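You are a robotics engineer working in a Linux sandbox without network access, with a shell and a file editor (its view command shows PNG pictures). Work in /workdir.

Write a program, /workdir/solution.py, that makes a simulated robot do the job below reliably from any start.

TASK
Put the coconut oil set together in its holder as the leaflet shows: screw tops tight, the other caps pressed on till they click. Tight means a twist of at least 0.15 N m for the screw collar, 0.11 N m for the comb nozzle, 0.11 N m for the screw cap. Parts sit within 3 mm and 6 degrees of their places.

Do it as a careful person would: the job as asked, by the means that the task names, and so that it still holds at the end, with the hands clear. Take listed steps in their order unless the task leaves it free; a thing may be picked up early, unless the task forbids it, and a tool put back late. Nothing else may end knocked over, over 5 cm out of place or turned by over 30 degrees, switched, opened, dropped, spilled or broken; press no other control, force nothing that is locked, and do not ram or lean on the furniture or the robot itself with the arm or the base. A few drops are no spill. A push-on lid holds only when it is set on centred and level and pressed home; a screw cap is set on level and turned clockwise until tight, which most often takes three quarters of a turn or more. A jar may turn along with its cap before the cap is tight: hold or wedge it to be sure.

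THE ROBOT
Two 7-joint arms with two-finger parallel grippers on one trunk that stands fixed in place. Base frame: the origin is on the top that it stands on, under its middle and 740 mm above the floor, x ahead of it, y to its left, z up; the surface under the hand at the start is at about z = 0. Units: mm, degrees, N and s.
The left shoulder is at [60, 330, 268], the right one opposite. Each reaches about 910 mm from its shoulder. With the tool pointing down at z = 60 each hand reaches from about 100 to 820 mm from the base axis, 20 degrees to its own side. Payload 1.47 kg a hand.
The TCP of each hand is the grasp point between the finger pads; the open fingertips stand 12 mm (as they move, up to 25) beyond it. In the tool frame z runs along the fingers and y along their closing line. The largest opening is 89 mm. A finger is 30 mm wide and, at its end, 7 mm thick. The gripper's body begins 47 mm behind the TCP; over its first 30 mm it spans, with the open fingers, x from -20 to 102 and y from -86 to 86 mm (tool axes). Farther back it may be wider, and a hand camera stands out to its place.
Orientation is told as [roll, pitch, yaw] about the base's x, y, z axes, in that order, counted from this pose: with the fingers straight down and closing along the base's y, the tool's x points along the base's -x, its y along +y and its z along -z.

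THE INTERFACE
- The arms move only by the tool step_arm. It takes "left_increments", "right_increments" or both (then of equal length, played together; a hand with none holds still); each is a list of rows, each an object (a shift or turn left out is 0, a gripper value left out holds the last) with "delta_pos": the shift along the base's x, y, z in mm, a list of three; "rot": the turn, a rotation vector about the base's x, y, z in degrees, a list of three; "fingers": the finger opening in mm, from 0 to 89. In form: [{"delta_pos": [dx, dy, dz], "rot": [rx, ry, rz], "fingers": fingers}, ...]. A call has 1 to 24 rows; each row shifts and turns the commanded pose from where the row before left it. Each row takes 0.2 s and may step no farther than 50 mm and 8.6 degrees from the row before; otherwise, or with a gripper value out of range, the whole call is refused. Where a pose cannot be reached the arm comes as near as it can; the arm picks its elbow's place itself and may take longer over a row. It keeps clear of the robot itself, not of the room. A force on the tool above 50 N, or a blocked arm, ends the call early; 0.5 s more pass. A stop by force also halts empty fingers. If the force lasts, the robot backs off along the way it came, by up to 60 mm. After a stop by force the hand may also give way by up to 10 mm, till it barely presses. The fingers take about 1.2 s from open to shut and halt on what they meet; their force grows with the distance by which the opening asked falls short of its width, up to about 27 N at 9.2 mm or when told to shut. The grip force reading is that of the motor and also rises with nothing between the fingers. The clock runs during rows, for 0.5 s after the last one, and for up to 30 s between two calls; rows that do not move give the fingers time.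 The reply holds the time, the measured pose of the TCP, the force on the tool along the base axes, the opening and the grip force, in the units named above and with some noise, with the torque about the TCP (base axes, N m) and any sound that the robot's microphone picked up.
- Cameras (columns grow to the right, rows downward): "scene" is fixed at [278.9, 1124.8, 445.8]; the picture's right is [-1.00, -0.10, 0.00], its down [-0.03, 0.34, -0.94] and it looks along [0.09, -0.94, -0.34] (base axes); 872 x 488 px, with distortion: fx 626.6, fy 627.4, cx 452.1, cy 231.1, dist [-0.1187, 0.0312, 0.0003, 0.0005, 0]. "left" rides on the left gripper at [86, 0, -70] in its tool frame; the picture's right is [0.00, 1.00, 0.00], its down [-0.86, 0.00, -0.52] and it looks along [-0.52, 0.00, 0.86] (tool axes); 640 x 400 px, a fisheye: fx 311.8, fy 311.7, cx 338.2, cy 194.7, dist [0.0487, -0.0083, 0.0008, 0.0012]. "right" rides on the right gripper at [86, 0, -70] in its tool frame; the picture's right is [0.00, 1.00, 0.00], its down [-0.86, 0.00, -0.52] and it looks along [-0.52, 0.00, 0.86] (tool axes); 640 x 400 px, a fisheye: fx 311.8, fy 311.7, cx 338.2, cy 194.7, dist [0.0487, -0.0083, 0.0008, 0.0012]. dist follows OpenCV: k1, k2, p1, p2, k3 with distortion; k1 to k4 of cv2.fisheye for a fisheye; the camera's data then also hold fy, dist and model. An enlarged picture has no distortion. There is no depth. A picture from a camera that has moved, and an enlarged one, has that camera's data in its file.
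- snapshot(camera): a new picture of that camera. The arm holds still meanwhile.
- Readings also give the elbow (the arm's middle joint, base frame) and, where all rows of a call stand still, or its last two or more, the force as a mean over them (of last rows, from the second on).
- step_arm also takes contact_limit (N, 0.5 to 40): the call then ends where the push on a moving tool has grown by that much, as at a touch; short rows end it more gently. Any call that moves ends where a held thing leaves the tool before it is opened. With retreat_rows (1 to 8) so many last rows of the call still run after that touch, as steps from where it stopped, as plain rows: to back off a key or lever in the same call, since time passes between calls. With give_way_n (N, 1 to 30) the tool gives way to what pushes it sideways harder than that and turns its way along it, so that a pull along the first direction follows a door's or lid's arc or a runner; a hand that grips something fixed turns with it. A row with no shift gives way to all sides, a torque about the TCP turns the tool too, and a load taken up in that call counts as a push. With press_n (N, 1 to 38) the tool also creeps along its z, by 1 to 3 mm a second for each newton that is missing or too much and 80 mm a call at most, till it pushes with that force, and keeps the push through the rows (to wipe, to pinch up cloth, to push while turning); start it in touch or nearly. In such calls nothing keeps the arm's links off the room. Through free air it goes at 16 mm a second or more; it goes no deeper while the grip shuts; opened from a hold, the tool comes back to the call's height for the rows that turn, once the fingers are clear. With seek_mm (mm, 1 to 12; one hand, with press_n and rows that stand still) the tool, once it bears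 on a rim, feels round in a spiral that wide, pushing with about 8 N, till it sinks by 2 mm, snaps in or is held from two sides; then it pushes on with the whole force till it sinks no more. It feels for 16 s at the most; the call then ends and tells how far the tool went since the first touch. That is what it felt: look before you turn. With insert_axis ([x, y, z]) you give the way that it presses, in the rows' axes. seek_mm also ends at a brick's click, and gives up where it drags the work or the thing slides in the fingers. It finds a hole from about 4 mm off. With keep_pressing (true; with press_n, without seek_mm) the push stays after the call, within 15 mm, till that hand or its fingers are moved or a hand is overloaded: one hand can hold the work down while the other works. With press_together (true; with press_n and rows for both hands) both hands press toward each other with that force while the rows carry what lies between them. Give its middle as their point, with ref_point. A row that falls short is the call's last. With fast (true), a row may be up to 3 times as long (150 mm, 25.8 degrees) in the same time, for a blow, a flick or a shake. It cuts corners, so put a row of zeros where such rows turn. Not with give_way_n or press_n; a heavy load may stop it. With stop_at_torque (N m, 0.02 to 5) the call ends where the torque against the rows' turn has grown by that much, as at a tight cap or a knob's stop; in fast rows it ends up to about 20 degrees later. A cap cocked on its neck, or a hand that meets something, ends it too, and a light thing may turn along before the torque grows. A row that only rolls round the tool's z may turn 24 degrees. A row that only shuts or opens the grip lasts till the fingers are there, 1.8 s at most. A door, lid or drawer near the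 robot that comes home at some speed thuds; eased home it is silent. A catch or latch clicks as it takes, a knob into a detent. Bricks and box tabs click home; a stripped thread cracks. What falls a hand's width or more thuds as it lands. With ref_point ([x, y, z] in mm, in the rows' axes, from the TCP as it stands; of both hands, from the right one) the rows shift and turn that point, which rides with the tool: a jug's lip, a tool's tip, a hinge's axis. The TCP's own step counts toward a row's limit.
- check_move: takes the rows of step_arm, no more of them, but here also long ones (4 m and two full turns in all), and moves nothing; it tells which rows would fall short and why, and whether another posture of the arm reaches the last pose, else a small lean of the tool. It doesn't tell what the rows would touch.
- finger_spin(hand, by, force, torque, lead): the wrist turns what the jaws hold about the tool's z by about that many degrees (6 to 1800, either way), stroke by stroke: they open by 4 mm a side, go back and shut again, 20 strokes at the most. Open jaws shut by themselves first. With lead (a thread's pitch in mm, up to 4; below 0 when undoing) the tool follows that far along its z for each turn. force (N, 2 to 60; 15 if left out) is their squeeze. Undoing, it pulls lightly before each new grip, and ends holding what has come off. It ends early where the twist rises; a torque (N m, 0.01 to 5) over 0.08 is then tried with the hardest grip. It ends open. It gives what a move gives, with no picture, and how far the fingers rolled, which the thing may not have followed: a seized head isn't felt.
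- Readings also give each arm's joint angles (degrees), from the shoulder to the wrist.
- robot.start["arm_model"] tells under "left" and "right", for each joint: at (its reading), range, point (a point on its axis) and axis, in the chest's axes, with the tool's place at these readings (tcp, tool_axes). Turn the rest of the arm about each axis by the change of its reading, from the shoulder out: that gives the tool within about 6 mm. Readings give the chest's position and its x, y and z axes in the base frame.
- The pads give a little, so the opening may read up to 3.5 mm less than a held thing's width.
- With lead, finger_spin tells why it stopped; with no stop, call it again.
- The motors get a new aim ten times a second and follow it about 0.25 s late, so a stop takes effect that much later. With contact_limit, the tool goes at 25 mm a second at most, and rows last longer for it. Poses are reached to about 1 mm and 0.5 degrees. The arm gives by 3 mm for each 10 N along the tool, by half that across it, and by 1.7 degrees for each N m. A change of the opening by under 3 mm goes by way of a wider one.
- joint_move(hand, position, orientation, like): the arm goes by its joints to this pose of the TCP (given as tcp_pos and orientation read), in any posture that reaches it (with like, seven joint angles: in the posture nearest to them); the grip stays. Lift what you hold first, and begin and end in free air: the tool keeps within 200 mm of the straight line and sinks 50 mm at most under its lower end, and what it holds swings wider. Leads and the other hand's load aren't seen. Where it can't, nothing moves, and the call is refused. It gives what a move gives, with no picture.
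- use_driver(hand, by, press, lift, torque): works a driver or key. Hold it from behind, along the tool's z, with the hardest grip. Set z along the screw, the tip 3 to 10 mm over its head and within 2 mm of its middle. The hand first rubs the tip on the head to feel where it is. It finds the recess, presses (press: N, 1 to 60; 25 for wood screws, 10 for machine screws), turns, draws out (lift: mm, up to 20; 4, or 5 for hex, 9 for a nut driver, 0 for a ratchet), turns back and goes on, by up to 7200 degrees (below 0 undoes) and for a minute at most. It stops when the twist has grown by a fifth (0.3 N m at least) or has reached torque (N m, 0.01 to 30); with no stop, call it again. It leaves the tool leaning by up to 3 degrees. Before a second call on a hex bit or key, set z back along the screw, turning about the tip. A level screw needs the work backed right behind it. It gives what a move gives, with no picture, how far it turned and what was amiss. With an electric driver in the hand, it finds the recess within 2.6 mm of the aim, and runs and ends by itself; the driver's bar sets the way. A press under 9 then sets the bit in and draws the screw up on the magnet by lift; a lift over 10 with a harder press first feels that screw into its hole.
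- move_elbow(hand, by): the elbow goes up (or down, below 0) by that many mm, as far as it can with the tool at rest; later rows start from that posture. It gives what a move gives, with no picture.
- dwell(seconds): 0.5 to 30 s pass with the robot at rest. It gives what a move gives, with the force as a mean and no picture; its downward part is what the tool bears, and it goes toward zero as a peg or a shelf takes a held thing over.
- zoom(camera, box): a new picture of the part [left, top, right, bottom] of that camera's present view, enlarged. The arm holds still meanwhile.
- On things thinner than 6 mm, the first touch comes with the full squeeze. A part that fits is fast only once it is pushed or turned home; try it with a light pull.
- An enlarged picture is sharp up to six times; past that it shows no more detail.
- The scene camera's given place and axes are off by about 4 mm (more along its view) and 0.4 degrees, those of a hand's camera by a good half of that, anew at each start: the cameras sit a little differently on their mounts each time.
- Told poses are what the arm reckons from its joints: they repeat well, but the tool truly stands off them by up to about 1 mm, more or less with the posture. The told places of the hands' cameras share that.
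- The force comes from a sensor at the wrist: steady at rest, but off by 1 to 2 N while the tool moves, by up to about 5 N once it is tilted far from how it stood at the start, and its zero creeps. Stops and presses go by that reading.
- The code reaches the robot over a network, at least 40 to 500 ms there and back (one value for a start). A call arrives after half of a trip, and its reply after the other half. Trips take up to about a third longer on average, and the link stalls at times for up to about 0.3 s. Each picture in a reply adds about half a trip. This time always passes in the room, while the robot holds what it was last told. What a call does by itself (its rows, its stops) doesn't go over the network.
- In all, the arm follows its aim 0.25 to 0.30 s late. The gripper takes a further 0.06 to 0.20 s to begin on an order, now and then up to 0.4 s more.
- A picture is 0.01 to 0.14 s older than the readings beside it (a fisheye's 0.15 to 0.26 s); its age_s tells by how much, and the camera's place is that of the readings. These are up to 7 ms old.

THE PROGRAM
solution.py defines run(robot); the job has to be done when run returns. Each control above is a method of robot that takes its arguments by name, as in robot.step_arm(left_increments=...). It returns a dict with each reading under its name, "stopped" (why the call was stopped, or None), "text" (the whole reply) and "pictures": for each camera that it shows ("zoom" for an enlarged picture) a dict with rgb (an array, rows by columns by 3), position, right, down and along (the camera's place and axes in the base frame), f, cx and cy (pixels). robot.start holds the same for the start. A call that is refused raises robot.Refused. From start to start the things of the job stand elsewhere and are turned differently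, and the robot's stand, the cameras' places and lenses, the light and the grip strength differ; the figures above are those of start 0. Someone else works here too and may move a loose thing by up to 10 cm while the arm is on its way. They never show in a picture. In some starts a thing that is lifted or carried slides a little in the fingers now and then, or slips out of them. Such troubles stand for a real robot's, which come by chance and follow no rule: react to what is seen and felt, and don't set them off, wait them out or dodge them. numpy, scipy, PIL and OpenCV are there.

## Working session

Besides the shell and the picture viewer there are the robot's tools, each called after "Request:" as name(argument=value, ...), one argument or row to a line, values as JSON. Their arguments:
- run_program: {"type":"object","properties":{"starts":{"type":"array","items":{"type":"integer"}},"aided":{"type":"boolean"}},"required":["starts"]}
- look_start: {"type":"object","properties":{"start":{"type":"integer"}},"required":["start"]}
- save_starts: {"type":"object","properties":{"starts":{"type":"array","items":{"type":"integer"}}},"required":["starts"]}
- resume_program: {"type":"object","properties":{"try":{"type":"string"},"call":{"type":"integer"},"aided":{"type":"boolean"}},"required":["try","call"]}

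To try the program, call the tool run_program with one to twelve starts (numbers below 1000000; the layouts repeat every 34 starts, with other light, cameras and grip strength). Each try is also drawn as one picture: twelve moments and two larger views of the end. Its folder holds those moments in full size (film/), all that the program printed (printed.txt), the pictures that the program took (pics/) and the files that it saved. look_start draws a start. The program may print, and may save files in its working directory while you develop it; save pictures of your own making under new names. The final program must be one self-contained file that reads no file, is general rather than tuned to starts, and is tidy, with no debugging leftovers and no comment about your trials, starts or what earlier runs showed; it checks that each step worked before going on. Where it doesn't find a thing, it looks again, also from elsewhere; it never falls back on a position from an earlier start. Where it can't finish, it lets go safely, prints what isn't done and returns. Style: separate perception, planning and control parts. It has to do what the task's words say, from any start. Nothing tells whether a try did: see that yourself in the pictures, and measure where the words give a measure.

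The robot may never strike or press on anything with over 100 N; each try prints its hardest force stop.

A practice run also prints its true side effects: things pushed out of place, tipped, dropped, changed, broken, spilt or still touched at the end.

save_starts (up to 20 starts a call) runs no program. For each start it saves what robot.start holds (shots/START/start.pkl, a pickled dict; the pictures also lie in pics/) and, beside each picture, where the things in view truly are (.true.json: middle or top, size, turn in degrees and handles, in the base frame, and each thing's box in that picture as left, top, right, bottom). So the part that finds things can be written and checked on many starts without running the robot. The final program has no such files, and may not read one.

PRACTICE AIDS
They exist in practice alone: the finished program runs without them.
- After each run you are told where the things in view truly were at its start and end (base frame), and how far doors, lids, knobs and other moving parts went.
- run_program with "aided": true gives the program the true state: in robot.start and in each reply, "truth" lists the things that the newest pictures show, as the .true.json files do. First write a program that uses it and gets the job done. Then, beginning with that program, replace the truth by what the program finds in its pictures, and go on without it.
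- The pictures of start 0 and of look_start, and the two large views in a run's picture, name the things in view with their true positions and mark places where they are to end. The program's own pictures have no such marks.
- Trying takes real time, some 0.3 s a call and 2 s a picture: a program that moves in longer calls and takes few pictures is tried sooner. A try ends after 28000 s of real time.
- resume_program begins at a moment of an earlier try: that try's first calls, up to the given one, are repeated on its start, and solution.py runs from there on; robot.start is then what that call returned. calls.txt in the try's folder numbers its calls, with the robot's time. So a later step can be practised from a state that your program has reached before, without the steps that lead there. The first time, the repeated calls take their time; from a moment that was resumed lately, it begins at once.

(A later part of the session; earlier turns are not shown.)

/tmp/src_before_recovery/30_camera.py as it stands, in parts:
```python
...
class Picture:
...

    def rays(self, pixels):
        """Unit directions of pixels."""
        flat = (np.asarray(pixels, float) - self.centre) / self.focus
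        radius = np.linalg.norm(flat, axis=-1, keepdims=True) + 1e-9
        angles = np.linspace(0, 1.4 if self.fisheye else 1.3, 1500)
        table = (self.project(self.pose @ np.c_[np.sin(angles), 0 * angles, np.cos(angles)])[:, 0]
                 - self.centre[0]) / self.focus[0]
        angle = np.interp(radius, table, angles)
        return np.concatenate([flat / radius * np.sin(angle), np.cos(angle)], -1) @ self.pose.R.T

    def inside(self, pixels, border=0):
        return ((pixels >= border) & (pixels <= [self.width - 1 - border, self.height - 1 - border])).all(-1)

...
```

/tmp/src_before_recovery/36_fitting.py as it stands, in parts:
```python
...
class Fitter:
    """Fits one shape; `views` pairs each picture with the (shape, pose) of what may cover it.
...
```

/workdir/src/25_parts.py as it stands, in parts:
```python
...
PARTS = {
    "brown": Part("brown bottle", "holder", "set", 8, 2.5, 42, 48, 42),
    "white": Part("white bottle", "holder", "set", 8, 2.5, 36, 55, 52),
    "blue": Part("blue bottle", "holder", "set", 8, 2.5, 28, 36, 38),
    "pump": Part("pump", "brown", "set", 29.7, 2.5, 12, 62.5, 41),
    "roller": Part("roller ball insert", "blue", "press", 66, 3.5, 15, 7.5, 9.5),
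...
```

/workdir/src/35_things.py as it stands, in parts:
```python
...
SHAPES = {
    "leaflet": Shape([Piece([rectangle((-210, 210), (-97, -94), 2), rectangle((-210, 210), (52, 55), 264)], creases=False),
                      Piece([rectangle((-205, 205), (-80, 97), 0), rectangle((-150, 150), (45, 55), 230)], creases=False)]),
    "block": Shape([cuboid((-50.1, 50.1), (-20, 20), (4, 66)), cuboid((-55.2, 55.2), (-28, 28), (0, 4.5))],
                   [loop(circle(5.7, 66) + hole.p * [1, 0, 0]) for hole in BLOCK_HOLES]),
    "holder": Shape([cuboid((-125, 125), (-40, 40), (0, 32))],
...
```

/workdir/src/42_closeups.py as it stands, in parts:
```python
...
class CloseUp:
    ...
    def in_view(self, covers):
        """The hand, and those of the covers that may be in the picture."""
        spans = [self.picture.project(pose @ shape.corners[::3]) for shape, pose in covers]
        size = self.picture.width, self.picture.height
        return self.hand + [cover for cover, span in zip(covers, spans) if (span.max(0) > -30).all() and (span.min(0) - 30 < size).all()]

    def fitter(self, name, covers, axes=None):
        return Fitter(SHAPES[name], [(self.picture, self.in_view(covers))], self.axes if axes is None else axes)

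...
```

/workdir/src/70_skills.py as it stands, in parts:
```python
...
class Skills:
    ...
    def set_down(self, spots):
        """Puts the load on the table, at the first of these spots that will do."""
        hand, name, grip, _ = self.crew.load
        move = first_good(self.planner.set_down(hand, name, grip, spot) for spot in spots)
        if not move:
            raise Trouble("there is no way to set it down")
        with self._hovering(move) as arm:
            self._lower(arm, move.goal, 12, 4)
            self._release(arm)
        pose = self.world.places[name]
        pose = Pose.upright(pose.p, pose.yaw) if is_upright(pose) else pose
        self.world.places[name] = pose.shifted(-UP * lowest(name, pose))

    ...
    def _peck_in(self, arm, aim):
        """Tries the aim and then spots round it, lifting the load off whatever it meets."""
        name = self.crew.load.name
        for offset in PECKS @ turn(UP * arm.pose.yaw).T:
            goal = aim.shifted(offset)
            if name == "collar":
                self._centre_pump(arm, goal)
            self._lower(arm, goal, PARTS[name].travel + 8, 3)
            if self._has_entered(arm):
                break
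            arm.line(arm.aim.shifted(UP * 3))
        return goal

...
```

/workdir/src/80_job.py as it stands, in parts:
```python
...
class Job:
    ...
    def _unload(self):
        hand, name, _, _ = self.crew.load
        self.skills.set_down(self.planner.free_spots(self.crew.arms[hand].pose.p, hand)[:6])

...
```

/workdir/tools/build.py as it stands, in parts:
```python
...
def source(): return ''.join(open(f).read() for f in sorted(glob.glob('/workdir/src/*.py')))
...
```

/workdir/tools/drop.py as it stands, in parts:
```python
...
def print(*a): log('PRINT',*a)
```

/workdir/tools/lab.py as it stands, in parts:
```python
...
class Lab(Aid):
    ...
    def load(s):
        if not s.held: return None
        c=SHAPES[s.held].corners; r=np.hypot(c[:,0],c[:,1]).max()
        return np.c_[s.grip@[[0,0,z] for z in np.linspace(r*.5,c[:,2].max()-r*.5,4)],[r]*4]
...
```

```bash
cd /workdir && cat src/50_planning.py src/60_control.py
```

```text
# ======================================================================================
# Planning
# ======================================================================================

TRAVEL_GAP = 18.0
INWARD_LIMIT = 70.0
LINK_SHARES = ((0, 0.0), (0, 1.0), (1, 0.5), (2, 0.0), (2, 0.5), (3, 0.0), (3, 0.5), (4, 0.0), (4, 0.5), (5, 0.0),
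               (5, 0.5), (6, 0.0), (6, 0.5), (7, 0.0), (7, 0.33), (7, 0.67), (8, 0.0), (8, 0.33), (8, 0.67),
               (9, 0.0), (9, 1.0), (10, 0.5))


class Body:
    """One arm with its fingers at some opening and perhaps a load, among obstacles."""

    def __init__(self, chain, solids, opening, load=None):
        self.chain, self.solids, self.opening = chain, solids, opening
        self.balls = hand_balls(float(round(opening)))
        self.own = len(self.balls)
        if load is not None:
            self.balls = np.vstack([self.balls, load])
        self.link, self.share = np.array(LINK_SHARES).T
        self.link = self.link.astype(int)

    def hand_gap(self, p, R):
        """The room round the hand alone, for many tool poses."""
        centres = np.einsum("nij,mj->nmi", R, self.balls[:, :3]) + p[:, None]
        radii = self.balls[:, 3]
        over_table = centres[..., 2] - radii + np.where(radii < 8, 22.0, -4.0)
        over_table[:, self.own:] = (centres[..., 2] - radii)[:, self.own:]
        return np.minimum(over_table.min(1), self._least(centres, radii, self.solids))

    def _spheres(self, q):
        """The tool's positions and axes, the links as capsules, and spheres (centres, radii) that fill the links."""
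        p, R, (starts, ends, radii) = self.chain.links(q)
        centres = starts[:, self.link] + self.share[:, None] * (ends - starts)[:, self.link]
        return p, R, (starts, ends, radii), (centres, radii[self.link])

    def gap_to(self, q, solids):
        """The least distance between the arm and these solids, for many postures."""
        p, R, _, (centres, sizes) = self._spheres(q)
        hand = np.einsum("nij,mj->nmi", R, self.balls[:, :3]) + p[:, None]
        return self._least(np.concatenate([centres, hand], 1), np.r_[sizes, self.balls[:, 3]], solids)

    def gap(self, q):
        """The least distance between the arm and anything else, for many postures."""
        p, R, (starts, ends, radii), (centres, sizes) = self._spheres(q)
        others = [s for s in self.solids if s.distance(self.chain.shoulder - 100 * UP) > 0]
        gap = np.minimum(self.hand_gap(p, R), (centres[..., 2] - sizes).min(1) - 20)
        gap = np.minimum(gap, self._least(centres[:, self.link < 4], sizes[self.link < 4], others))
        gap = np.minimum(gap, self._least(centres[:, self.link >= 4], sizes[self.link >= 4], self.solids))
        big = self.balls[self.balls[:, 3] >= 7]
        far = np.concatenate([centres[:, self.link >= 8], np.einsum("nij,mj->nmi", R, big[:, :3]) + p[:, None]], 1)
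        far_sizes = np.r_[sizes[self.link >= 8], big[:, 3]]
        for i in range(5):
            apart = segment_distance(far, starts[:, i, None], ends[:, i, None]) - far_sizes - radii[i] - SELF_GAP
            gap = np.minimum(gap, apart.min(1))
        return gap

    @staticmethod
    def _least(centres, radii, solids, enough=60.0):
        middle = centres.mean(1)
        reach = (np.linalg.norm(centres - middle[:, None], axis=2) + radii).max(1)
        gap = np.full(len(centres), enough)
        for solid in solids:
            near = solid.distance(middle) - reach < gap
            if near.any():
                gap[near] = np.minimum(gap[near], (solid.distance(centres[near]) - radii).min(1))
        return gap

    def follow(self, tracks, swings=(0,), start=None):
        """Tries every track of tool poses, with the elbow swung in several ways or from one posture.

        Returns (score, gap, track's index, postures), best first, of those that can be followed.
        """
        p = np.array([[pose.p for pose in track] for track in tracks])
        R = np.array([[pose.R for pose in track] for track in tracks])
        room = self.hand_gap(p.reshape(-1, 3), R.reshape(-1, 3, 3)).reshape(len(tracks), -1).min(1)
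        tries = [(i, swing) for i in np.flatnonzero(room > 0) for swing in swings]
        if not tries:
            return []
        index, swing = np.array(tries).T
        q = np.array([self.chain.seed(tracks[i][0], s) if start is None else start for i, s in tries])
        alive, gap, postures = np.arange(len(q)), np.full(len(q), np.inf), np.zeros((len(q), p.shape[1], 7))
        for k in range(p.shape[1]):
            postures[alive, k], reached = self.chain.solve(p[index[alive], k], R[index[alive], k], q[alive])
            alive = alive[reached & ((k == 0) | (np.abs(postures[alive, k] - q[alive]).max(1) < 50))]
            if not len(alive):
                return []
            q = postures[:, k]
            gap[alive] = np.minimum(gap[alive], self.gap(q[alive]))
            alive = alive[gap[alive] > 0]
            if not len(alive):
                return []
        slack = np.minimum(postures - self.chain.low, self.chain.high - postures).min(1)
        strain = np.maximum(0, [15, 10, 15, 8, 15, 15, 45] - slack).sum(1) + np.maximum(0, 45 - postures[:, :, 3].min(1))
        strain += 0.5 * np.maximum(0, postures[:, :, 0].max(1) - INWARD_LIMIT)
        score = np.minimum(gap, 25) - 0.4 * strain - 0.1 * np.abs(swing) - 0.01 * np.abs(postures[:, 0, 6])
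        return sorted(((score[i], gap[i], index[i], postures[i]) for i in alive), key=lambda option: -option[0])


class Router:
    """Finds a way between two postures by growing a tree from each; `up` (tool frame) is to stay upright."""

    def __init__(self, body, start, goal, up=None):
        self.body, self.chain, self.up = body, body.chain, up
        self.ends = np.array([start, goal], float)
        self.end_gaps = body.gap(self.ends) - 2
        self.need = TRAVEL_GAP

    @staticmethod
    def _apart(a, b):
        return np.linalg.norm((a - b) * [1, 1, 0.6, 0.7, 0.4, 0.3, 0.25], axis=-1)

    def _sweep(self, a, b):
        """Postures close enough together to stand for the joint motion from a to b."""
        p, R = self.chain.forward(np.linspace(a, b, 7))[:2]
        marks = np.stack([p, p - 250 * R[:, :, 2], p + 100 * R[:, :, 0]])
        length = max(np.linalg.norm(np.diff(marks, axis=1), axis=2).sum(1).max(), 3 * np.abs(b - a)[:3].max())
        return np.linspace(a, b, int(length / 14) + 3)

    def _allowed(self, q):
        need = np.minimum((self.end_gaps + 0.1 * self._apart(q[:, None], self.ends)).min(1), self.need)
        upright = self.up is None or (self.chain.forward(q)[1] @ self.up)[:, 2] > 0.9
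        return (self.body.gap(q) >= need) & upright

    def _advance(self, starts, goals):
        """How far the arm gets from each start towards its goal: the posture, and the share of the way."""
        sweeps = [self._sweep(a, b) for a, b in zip(starts, goals)]
        allowed = np.split(self._allowed(np.vstack(sweeps)), np.cumsum([len(sweep) for sweep in sweeps]))
        steps = [len(ok) - 1 if ok.all() else max(np.argmin(ok) - 2, 0) for ok in allowed[:-1]]
        return [(sweep[k], k / (len(sweep) - 1)) for sweep, k in zip(sweeps, steps)]

    def _detours(self, count=900):
        """Free postures round the straight way, at first near it and then ever farther off."""
        chance, wide = np.random.default_rng(0), np.linspace(0.1, 1.2, count)[:, None]
        shares = np.clip(chance.uniform(-0.2, 1.2, count), 0, 1)
        seeds = self.ends[0] + np.outer(shares, self.ends[1] - self.ends[0])
        seeds += wide * chance.uniform(-1, 1, (count, 7)) * [50, 40, 50, 50, 0, 0, 140]
        p, R = self.chain.forward(seeds)[:2]
        p[:, 2] = np.maximum(p[:, 2], 170) + chance.uniform(0, 120, count)
        leans = np.interp(shares, [0, 1], [self.chain.pose(q).lean for q in self.ends])
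        R = np.array([Pose.tool(UP, facing, lean).R for facing, lean in zip(heading(np.cross(R[:, :, 1], -UP)), leans)])
        q, reached = self.chain.solve(p, R, seeds, 12)
        return q[reached][self._allowed(q[reached])]

    def _grow(self, tree, goals):
        """Adds branches, each a path from the root, towards the goals; returns them with the shares of the way."""
        tips = np.array([branch[-1] for branch in tree])
        stems = [tree[np.argmin(self._apart(tips, goal))] for goal in goals]
        grown = [(stem + [q], share) for stem, (q, share) in zip(stems, self._advance([stem[-1] for stem in stems], goals))]
        tree += [branch for branch, share in grown if share > 0]
        return grown

    def _shortened(self, path):
        if len(path) < 2:
            return []
        shares = [share for _, share in self._advance([path[0]] * len(path[1:]), path[1:])]
        farthest = 1 + max((k for k, share in enumerate(shares) if share == 1), default=0)
        return [path[farthest]] + self._shortened(path[farthest:])

    def route(self):
        """The postures to pass through, or None."""
        if self._advance(self.ends[:1], self.ends[1:])[0][1] == 1:
            return list(self.ends[1:])
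        trees, detours = [[[end]] for end in self.ends], self._detours()
        for k, first in enumerate(range(0, len(detours), 8)):
            self.need = max(TRAVEL_GAP - 0.4 * k, 6.0)
            grown = [branch for branch, _ in self._grow(trees[k % 2], detours[first:first + 8])]
            joined = self._grow(trees[1 - k % 2], [branch[-1] for branch in grown])
            paths = [one + other[-2::-1] for one, (other, share) in zip(grown, joined) if share == 1]
            if paths:
                path = min(paths, key=lambda path: self._apart(np.array(path[1:]), np.array(path[:-1])).sum())
                return self._shortened(path[::-1] if k % 2 else path)
        return None


# ======================================================================================
# Control
# ======================================================================================

class Link:
    """The robot, with its newest readings and a count of the clicks that it has heard."""

    def __init__(self, robot):
        self.robot, self.state, self.clicks = robot, robot.start, 0

    def call(self, name, **arguments):
        try:
            reply = getattr(self.robot, name)(**arguments)
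        except self.robot.Refused as refusal:
            raise Refusal(f"{name} was refused: {refusal}") from None
        if "left_tcp_pos" in reply:
            self.state = reply
        self.clicks += any(sound in str(reply.get("heard")) for sound in ("snap", "click"))
        return reply


class Arm:
    """One arm's motions."""

    def __init__(self, link, name):
        self.link, self.name = link, name
        chest = Pose(link.state["chest position"], np.transpose(link.state["chest axes"]))
        self.chain = Chain(link.state["arm_model"][name], chest)
        self.aim = self.pose

    def reading(self, key):
        return np.array(self.link.state[f"{self.name}_{key}"], float)

    @property
    def pose(self):
        return Pose.from_reading(self.reading("tcp_pos"), self.reading("orientation"))

    @property
    def q(self):
        return self.reading("joint angles")

    @property
    def opening(self):
        return float(self.reading("opening"))

    @property
    def twist(self):
        return float(self.reading("wrist_torque")[2])

    def play(self, rows, **options):
        """Plays the rows; returns the last reply."""
        for first in range(0, len(rows), 24):
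            reply = self.link.call("step_arm", **{f"{self.name}_increments": rows[first:first + 24]}, **options)
            for row in rows[first:first + 24]:
                self.aim = Pose(self.aim.p + row.get("delta_pos", 0), turn(row.get("rot", (0, 0, 0))) @ self.aim.R)
            if reply["stopped"] or options.keys() & {"press_n", "give_way_n", "ref_point"}:
                self.aim = self.pose
            if reply["stopped"]:
                break
        return reply

    def rows_to(self, *poses, step=30.0, start=None):
        """The rows that lead through these poses."""
        rows = []
        for a, b in itertools.pairwise((start or self.aim, *poses)):
            shift, rotation = b.p - a.p, turn_vector(b.R @ a.R.T)
            count = int(np.ceil(max(np.linalg.norm(shift) / step, np.linalg.norm(rotation) / 8, 0.001)))
            rows += [{"delta_pos": (shift / count).tolist(), "rot": (rotation / count).tolist()}] * count
        return rows

    def line(self, *poses, step=30.0, **options):
        """Straight moves that must not be stopped; they end at rest."""
        self._insist(self.play(self.rows_to(*poses, step=step) + [{}], **options))
        if np.linalg.norm(self.pose.p - poses[-1].p) > 6:
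            raise Blocked(f"the {self.name} hand fell short of its aim")

    def roll(self, angle, step=24.0, pitch=0.0, **options):
        """Turns the tool clockwise, as seen from above, and follows a thread of this pitch."""
        count = int(np.ceil(abs(angle) / step))
        return self.play([{"rot": [0, 0, -angle / count], "delta_pos": [0, 0, -pitch * angle / count / 360]}] * count, **options)

    def bear(self, pose, force):
        """Aims so far past the pose, at the height that it has now, that the tool pushes straight down with this force."""
        shift, rotation = self.chain.give(self.q, UP * force)
        return self.play(self.rows_to(Pose(np.r_[pose.p[:2], self.pose.p[2]] - shift, turn(-rotation) @ pose.R), step=2.5))

    def fingers(self, opening):
        return self.play([{"fingers": float(np.clip(opening, 0, FULL_OPENING))}])

    def joints(self, goal, halvings=4):
        """A joint move in hops short enough to be played as they are."""
        start = self.q
        p = self.chain.forward(np.linspace(start, goal, 9))[0]
        straight = segment_distance(p, p[0], p[-1]).max() < 110 and p[:, 2].min() > min(p[0, 2], p[-1, 2]) - 25
        if not halvings:
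            return self._hop(goal)
        if straight:
            with contextlib.suppress(Refusal):
                return self._hop(goal)
        self.joints((start + goal) / 2, halvings - 1)
        return self.joints(goal, halvings - 1)

    def _hop(self, goal):
        position, orientation = self.chain.pose(goal).reading()
        reply = self.link.call("joint_move", hand=self.name, position=position, orientation=orientation,
                               like=np.asarray(goal).tolist())
        self.aim = self.pose if reply["stopped"] else Pose.from_reading(position, orientation)
        self._insist(reply)

    def _insist(self, reply):
        if "left the tool" in str(reply["stopped"]):
            raise Trouble("it slipped out of the fingers")
        if reply["stopped"]:
            raise Blocked(f"the {self.name} arm was stopped on its way")
```

```bash
cd /workdir && cat > tools/unused.py <<'E'
import ast,sys,collections
sys.path.insert(0,'/workdir/tools'); from build import source
s=source(); t=ast.parse(s); uses=collections.Counter()
for n in ast.walk(t):
    if isinstance(n,ast.Name) and isinstance(n.ctx,ast.Load): uses[n.id]+=1
    if isinstance(n,ast.Attribute) and isinstance(n.ctx,ast.Load): uses[n.attr]+=1
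for n in ast.walk(t):
    if isinstance(n,(ast.FunctionDef,ast.ClassDef)) and not uses[n.name] and not n.name.startswith('__') and n.name!='run': print('unused def',n.name)
    if isinstance(n,ast.Attribute) and isinstance(n.ctx,ast.Store) and not uses[n.attr]: print('unused attr',n.attr)
    if isinstance(n,ast.AnnAssign) and not uses[n.target.id]: print('unused field',n.target.id)
    if isinstance(n,(ast.Import,ast.ImportFrom)):
        for a in n.names:
            if not uses[a.asname or a.name]: print('unused import',a.name)
    if isinstance(n,ast.FunctionDef):
        loads={m.id for m in ast.walk(n) if isinstance(m,ast.Name) and isinstance(m.ctx,ast.Load)}
        stores={m.id for m in ast.walk(n) if isinstance(m,ast.Name) and isinstance(m.ctx,ast.Store)}|{a.arg for a in n.args.args}
        for v in stores-loads-{'_','self'}: print('unused var',n.name,v)
        # defaults never overridden
        args=[a.arg for a in n.args.args if a.arg not in('self','cls')]; nd=len(n.args.defaults)
        name=n.name
        if name=='__init__': name=next(c.name for c in ast.walk(t) if isinstance(c,ast.ClassDef) and n in c.body)
        calls=[c for c in ast.walk(t) if isinstance(c,ast.Call) and (getattr(c.func,'id',None)==name or getattr(c.func,'attr',None)==name)]
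        for i,a in list(enumerate(args))[len(args)-nd:] if nd else []:
            if not any(len(c.args)>i or any(k.arg in(a,None) for k in c.keywords) or any(isinstance(x,ast.Starred) for x in c.args) for c in calls): print('default only',name,a)
for n in t.body:
    if isinstance(n,ast.Assign):
        for x in n.targets:
            if isinstance(x,ast.Name) and not uses[x.id]: print('unused const',x.id)
L=[len(l) for l in s.splitlines()]; print('lines',len(L),'>120:',sum(l>120 for l in L),'>130',sum(l>130 for l in L),'max',max(L))
E
python3 tools/unused.py; grep -n "# " src/* | grep -v "=====" | cut -c1-140
```

```text
unused def rays
default only box_round most
default only candidates most
default only fitter axes
default only _least enough
default only _detours count
default only search rounds
unused var _bring_home grip
unused var _bring_home hand
unused var _unload name
lines 2681 >120: 60 >130 12 max 142
src/10_geometry.py:4:# Geometry
src/20_robot.py:4:# The robot's own shape and kinematics
src/25_parts.py:4:# The set
src/25_parts.py:11:    onto: str           # what it is fitted to
src/25_parts.py:12:    how: str            # "set", "press" or "screw"
src/25_parts.py:13:    seat: float         # the height of its foot over that thing's foot when it is home
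src/25_parts.py:14:    travel: float       # how far above its seat it may first bear, once it has found its way
src/25_parts.py:15:    width: float        # between the fingers
src/25_parts.py:16:    reach: float        # the height that the fingertips go down to
src/25_parts.py:17:    waist: float        # the height at which it is gripped when it lies
src/25_parts.py:18:    twist: float = 0.0  # what counts as tight, in N m
src/30_camera.py:4:# Perception: pictures
src/34_shapes.py:4:# Perception: shapes and their edges
src/36_fitting.py:4:# Perception: fitting a shape to the edges in pictures
src/40_survey.py:4:# Perception: finding things on the table by their colours
src/42_closeups.py:4:# Perception: telling and measuring things in enlarged pictures
src/50_planning.py:4:# Planning
src/60_control.py:4:# Control
src/80_job.py:4:# The job
```

```bash
cd /workdir && grep -n "\.rays(" tools/*.py | head -3; python3 - <<'E'
import sys
sys.path.insert(0,'/workdir/tools'); from ed import *
cut('src/30_camera.py','    def rays(self','    def inside(self','')
sub('src/42_closeups.py','''    def fitter(self, name, covers, axes=None):
        return Fitter(SHAPES[name], [(self.picture, self.in_view(covers))], self.axes if axes is None else axes)''','''    def fitter(self, name, covers):
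        return Fitter(SHAPES[name], [(self.picture, self.in_view(covers))], self.axes)''')
sub('src/70_skills.py','''        hand, name, grip, _ = self.crew.load
        part, clicks = PARTS[name], self.crew.link.clicks''','''        name = self.crew.load.name
        part, clicks = PARTS[name], self.crew.link.clicks''')
sub('src/80_job.py','''        hand, name, _, _ = self.crew.load
''','''        hand = self.crew.load.hand
''')
E
awk 'length>120{print FILENAME":"FNR": "$0}' src/*.py | sed 's/src\///; s/\.py//'
```

```text
10_geometry:121:         return self.pose @ (np.linspace(UP * self.low, UP * self.high, 3)[:, None] + self.radius * COMPASS).reshape(-1, 3)
30_camera:43:                 radius = radius * (1 + np.polyval([self.dist[4], self.dist[1], self.dist[0], 0], np.minimum(radius, 1) ** 2))
30_camera:71:                  + np.array([-2, 0, 2])[:, None] * tangents[:, None, None]).astype(np.float32).reshape(len(pixels), -1, 2)
30_camera:72:         dx, dy = (cv2.remap(slope, spots, None, cv2.INTER_LINEAR).reshape(len(pixels), -1, 3, 3).mean(2) for slope in self.slopes)
34_shapes:41:         faces = np.concatenate([np.broadcast_to(ends[0], rings[:1].shape), sides, np.broadcast_to(ends[1], rings[:1].shape)])
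34_shapes:43:                                      np.stack([rings[:-1], rings[1:], np.roll(sides, 1, 1), sides], 2)]).reshape(-1, 4, 3)
34_shapes:75:         marks = [np.stack(np.broadcast_arrays(corners[:-1], corners[1:], normal, normal), 1) for corners, normal in lines]
34_shapes:105:         lengths = np.r_[0, np.cumsum(np.linalg.norm(np.cross(b - a, sight[shown]), axis=1) / np.linalg.norm(eye - a, axis=1))]
35_things:63:     "leaflet": Shape([Piece([rectangle((-210, 210), (-97, -94), 2), rectangle((-210, 210), (52, 55), 264)], creases=False),
35_things:64:                       Piece([rectangle((-205, 205), (-80, 97), 0), rectangle((-150, 150), (45, 55), 230)], creases=False)]),
35_things:72:     "pump": Shape([lathe((1.55, 0), (1.55, 33)), lathe((1.55, 32), (4.45, 38), (4.45, 58)), lathe((9.55, 58), (9.55, 59.5)),
35_things:79:                      lathe((2.8, 61), (2.8, 70.5), (1.85, 72)), cuboid((4, 20.5), (-0.7, 0.7), (24.5, 56), creases=False)],
40_survey:20:         plane = np.stack(np.meshgrid(np.arange(-800, 1400, 8.0), np.arange(-1300, 1300, 8.0), [0], indexing="ij"), -1)[:, :, 0]
40_survey:25:         yaw = min(angles, key=lambda a: np.prod(np.ptp(np.percentile(seen[::3] @ turn(UP * a), [0.3, 99.7], 0), axis=0)[:2]))
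40_survey:111:     "leaflet": Template("pale", ((8, slab(210, -96, -40)), (60, slab(210, -67, -30)), (130, slab(210, -27, 4))), range(0, 360, 5)),
40_survey:172:         return [(float(best[peak]), Pose.upright(self.table.cells[peak], self.table.pose.yaw + best_yaw[peak])) for peak in peaks]
42_closeups:80:         return self.hand + [cover for cover, span in zip(covers, spans) if (span.max(0) > -30).all() and (span.min(0) - 30 < size).all()]
42_closeups:87:         patch = cv2.remap(cv2.blur(self.picture.rgb, (3, 3)), pixels, None, cv2.INTER_LINEAR, borderMode=cv2.BORDER_REPLICATE)
42_closeups:109:         return float(picture.edges_near(pixels, across, 0.5 * picture.focus[0] / np.linalg.norm(pose.p - eye))[1].mean())
42_closeups:112:         """The bottles are told by their size and the mirror-like cap, where it lies, by its ribs; the rest need their colours."""
42_closeups:131:             seen = picture.inside(pixels) & ~np.any([shape.hides(place, points, eye, 0.3) for shape, place in self.hand + [(stem, pose)]], 0)
42_closeups:136:             return (seen * np.sqrt(area) * cue * np.linalg.norm(along, axis=1) * np.where(teeth[:, 0] < 21, 1, -1)).sum()
42_closeups:151:         inside, outside = (np.median(self.tints_at(rim.pose @ circle(r, 0))[:, 2]) for r in (0.6 * radius, radius + 1.1))
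42_closeups:165:         """The fit of a held part that has not tilted in the fingers; it is taken to have slid only if that fits far better."""
42_closeups:189:                 fit = self.track(name, resting(name, np.r_[(pose @ SHAPES[name].middle)[:2], spot[2]], pose.R), covers, 8, 6)
42_closeups:196:             return [self.track(name, Pose.upright(guess.p, yaw), covers, 14, 15) for yaw in range(0, YAW_PERIODS.get(name, 1), 30)]
42_closeups:197:         return [self.track(name, guess @ Pose.upright((0, 0, 0), yaw), covers, 16, 8) for yaw in range(0, YAW_PERIODS[name], 180)]
42_closeups:202:             return likeliest([Fit(guess)] + [fit for fit in fits if fit.weight > BEYOND_DOUBT or not overlaps(name, fit.pose, covers)])
42_closeups:212:         """The pose of the thing if it is "seated" at the guess, or "standing" or perhaps "fallen" near it; else None."""
50_planning:97:         strain = np.maximum(0, [15, 10, 15, 8, 15, 15, 45] - slack).sum(1) + np.maximum(0, 45 - postures[:, :, 3].min(1))
50_planning:152:         grown = [(stem + [q], share) for stem, (q, share) in zip(stems, self._advance([stem[-1] for stem in stems], goals))]
52_world:15:         return self.table.walls() + [piece.solid(pose, 6.0 if name == "leaflet" else 1.0) for name, pose in self.places.items()
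52_world:35:         return [name for name, pose in self.places.items() if name in PARTS and np.linalg.norm((pose.p - point)[:2]) < 8]
54_plans:66:     """How far back, at `most`, the fingers should turn so as not to shut on a comb that is turned by `comb` against them."""
54_plans:98:         along = RAISED_BY.get(name, np.clip(2 * FINGER_HALF_WIDTH * cos + 1, along, along + (part.width / 2 - 1) * cos / sin))
54_plans:173:         """The arm among its obstacles; of the other arm, only the column and shoulder count unless `others` are given."""
54_plans:175:         others = [Capsule(shoulder * [1, 1, 0], shoulder, 52, COLUMN_GAP), *(others or [Capsule(shoulder, shoulder + 60 * UP, 52, SELF_GAP)])]
54_plans:214:         options = sorted((option for option in options if distrust[option[2]] < 25), key=lambda option: -option[0] - bonus[option[2]])
54_plans:242:         return self._best(hand, self._taking(hand, name, pose, opening), hovers, goals, TRAVEL_HEIGHT - lowest(name, pose), bonus)
54_plans:283:         bonus = np.array([-20.0 * (is_lying(place) and not self.pick(hand, name, place, RAISING_LEANS[0])) for place in places])
54_plans:305:                 if fit and name != "pump" and not (direct(fit.hand, lean) and direct(fit.hand, lean).score == fit.score):
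54_plans:338:         legs = (self._aside(other, ways_to_pick(places[other])) for other in sorted(apart, key=apart.get) if apart[other] < within)
54_plans:344:         return self._into_the_open(name, first_good(best_of(self.pick(hand, name, pose, *way) for hand in HANDS) for way in ways))
54_plans:371:         strain = sum(np.abs(np.linalg.norm(v, axis=1) - 420) + 10 * np.maximum(np.abs(heading(v)) - INWARD_LIMIT, 0) for v in offsets)
54_plans:393:         postures = np.vstack([move.postures + spare * roll, move.postures[-1] - np.outer(np.linspace(-back, ahead, 7), roll)])
54_plans:394:         return Move(move.hand, high, hover, goal, move.opening, postures, move.score + 0.1 * min(ahead + back - 200, 40))
60_control:82:         return self.play([{"rot": [0, 0, -angle / count], "delta_pos": [0, 0, -pitch * angle / count / 360]}] * count, **options)
60_control:85:         """Aims so far past the pose, at the height that it has now, that the tool pushes straight down with this force."""
60_control:87:         return self.play(self.rows_to(Pose(np.r_[pose.p[:2], self.pose.p[2]] - shift, turn(-rotation) @ pose.R), step=2.5))
64_crew:81:         up = load.grip.R[:, 2] if load and is_upright(arm.pose @ load.grip) and is_upright(arm.chain.pose(goal) @ load.grip) else None
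66_scout:5: PERCHES = {"holder": [(x, y, 32) for x in range(-105, 106, 42) for y in (-22, 22)], "block": [(x, 0, 66) for x in (-34, 0, 34)]}
66_scout:57:         """Where a thing may be. The pump stands in the block; a fallen part may also be on its seat or on top of a thing."""
66_scout:62:             guesses += [Guess(score, pose, "fallen" if fallen else "standing") for score, pose in candidates if score > LEAST_SCORE]
66_scout:68:             guesses += [Guess(0.1, places[thing] @ Pose(spot), "fallen") for thing in PERCHES if thing in places for spot in PERCHES[thing]]
66_scout:77:             view = self._close_up(guess.p, guess @ SHAPES[name].corners, SHAPES[name].height / 2 * (state == "fallen"), refuted)
66_scout:93:             behind_robot = ndimage.binary_dilation(table.shadow(eye, self.crew.outlines(hand), spot[2] + 8), iterations=3)
66_scout:112:         reach = np.min([np.linalg.norm((cells - arm.chain.shoulder)[..., :2], axis=2) for arm in self.crew.arms.values()], 0)
66_scout:117:             round_it = np.linalg.norm((cells - spot)[..., :2], axis=2) < (90 if is_raised(spot) else 1.1 * COARSE * CELL)
70_skills:154:         return bool(arm.play(rows + arm.rows_to(goal.shifted(-UP * 3), step=2, start=slow), contact_limit=limit)["stopped"])
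80_job:8: THINGS = ("holder", "block", "pump", "brown", "white", "blue", "nozzle", "hood", "collar", "tip", "button", "roller", "cap")
```

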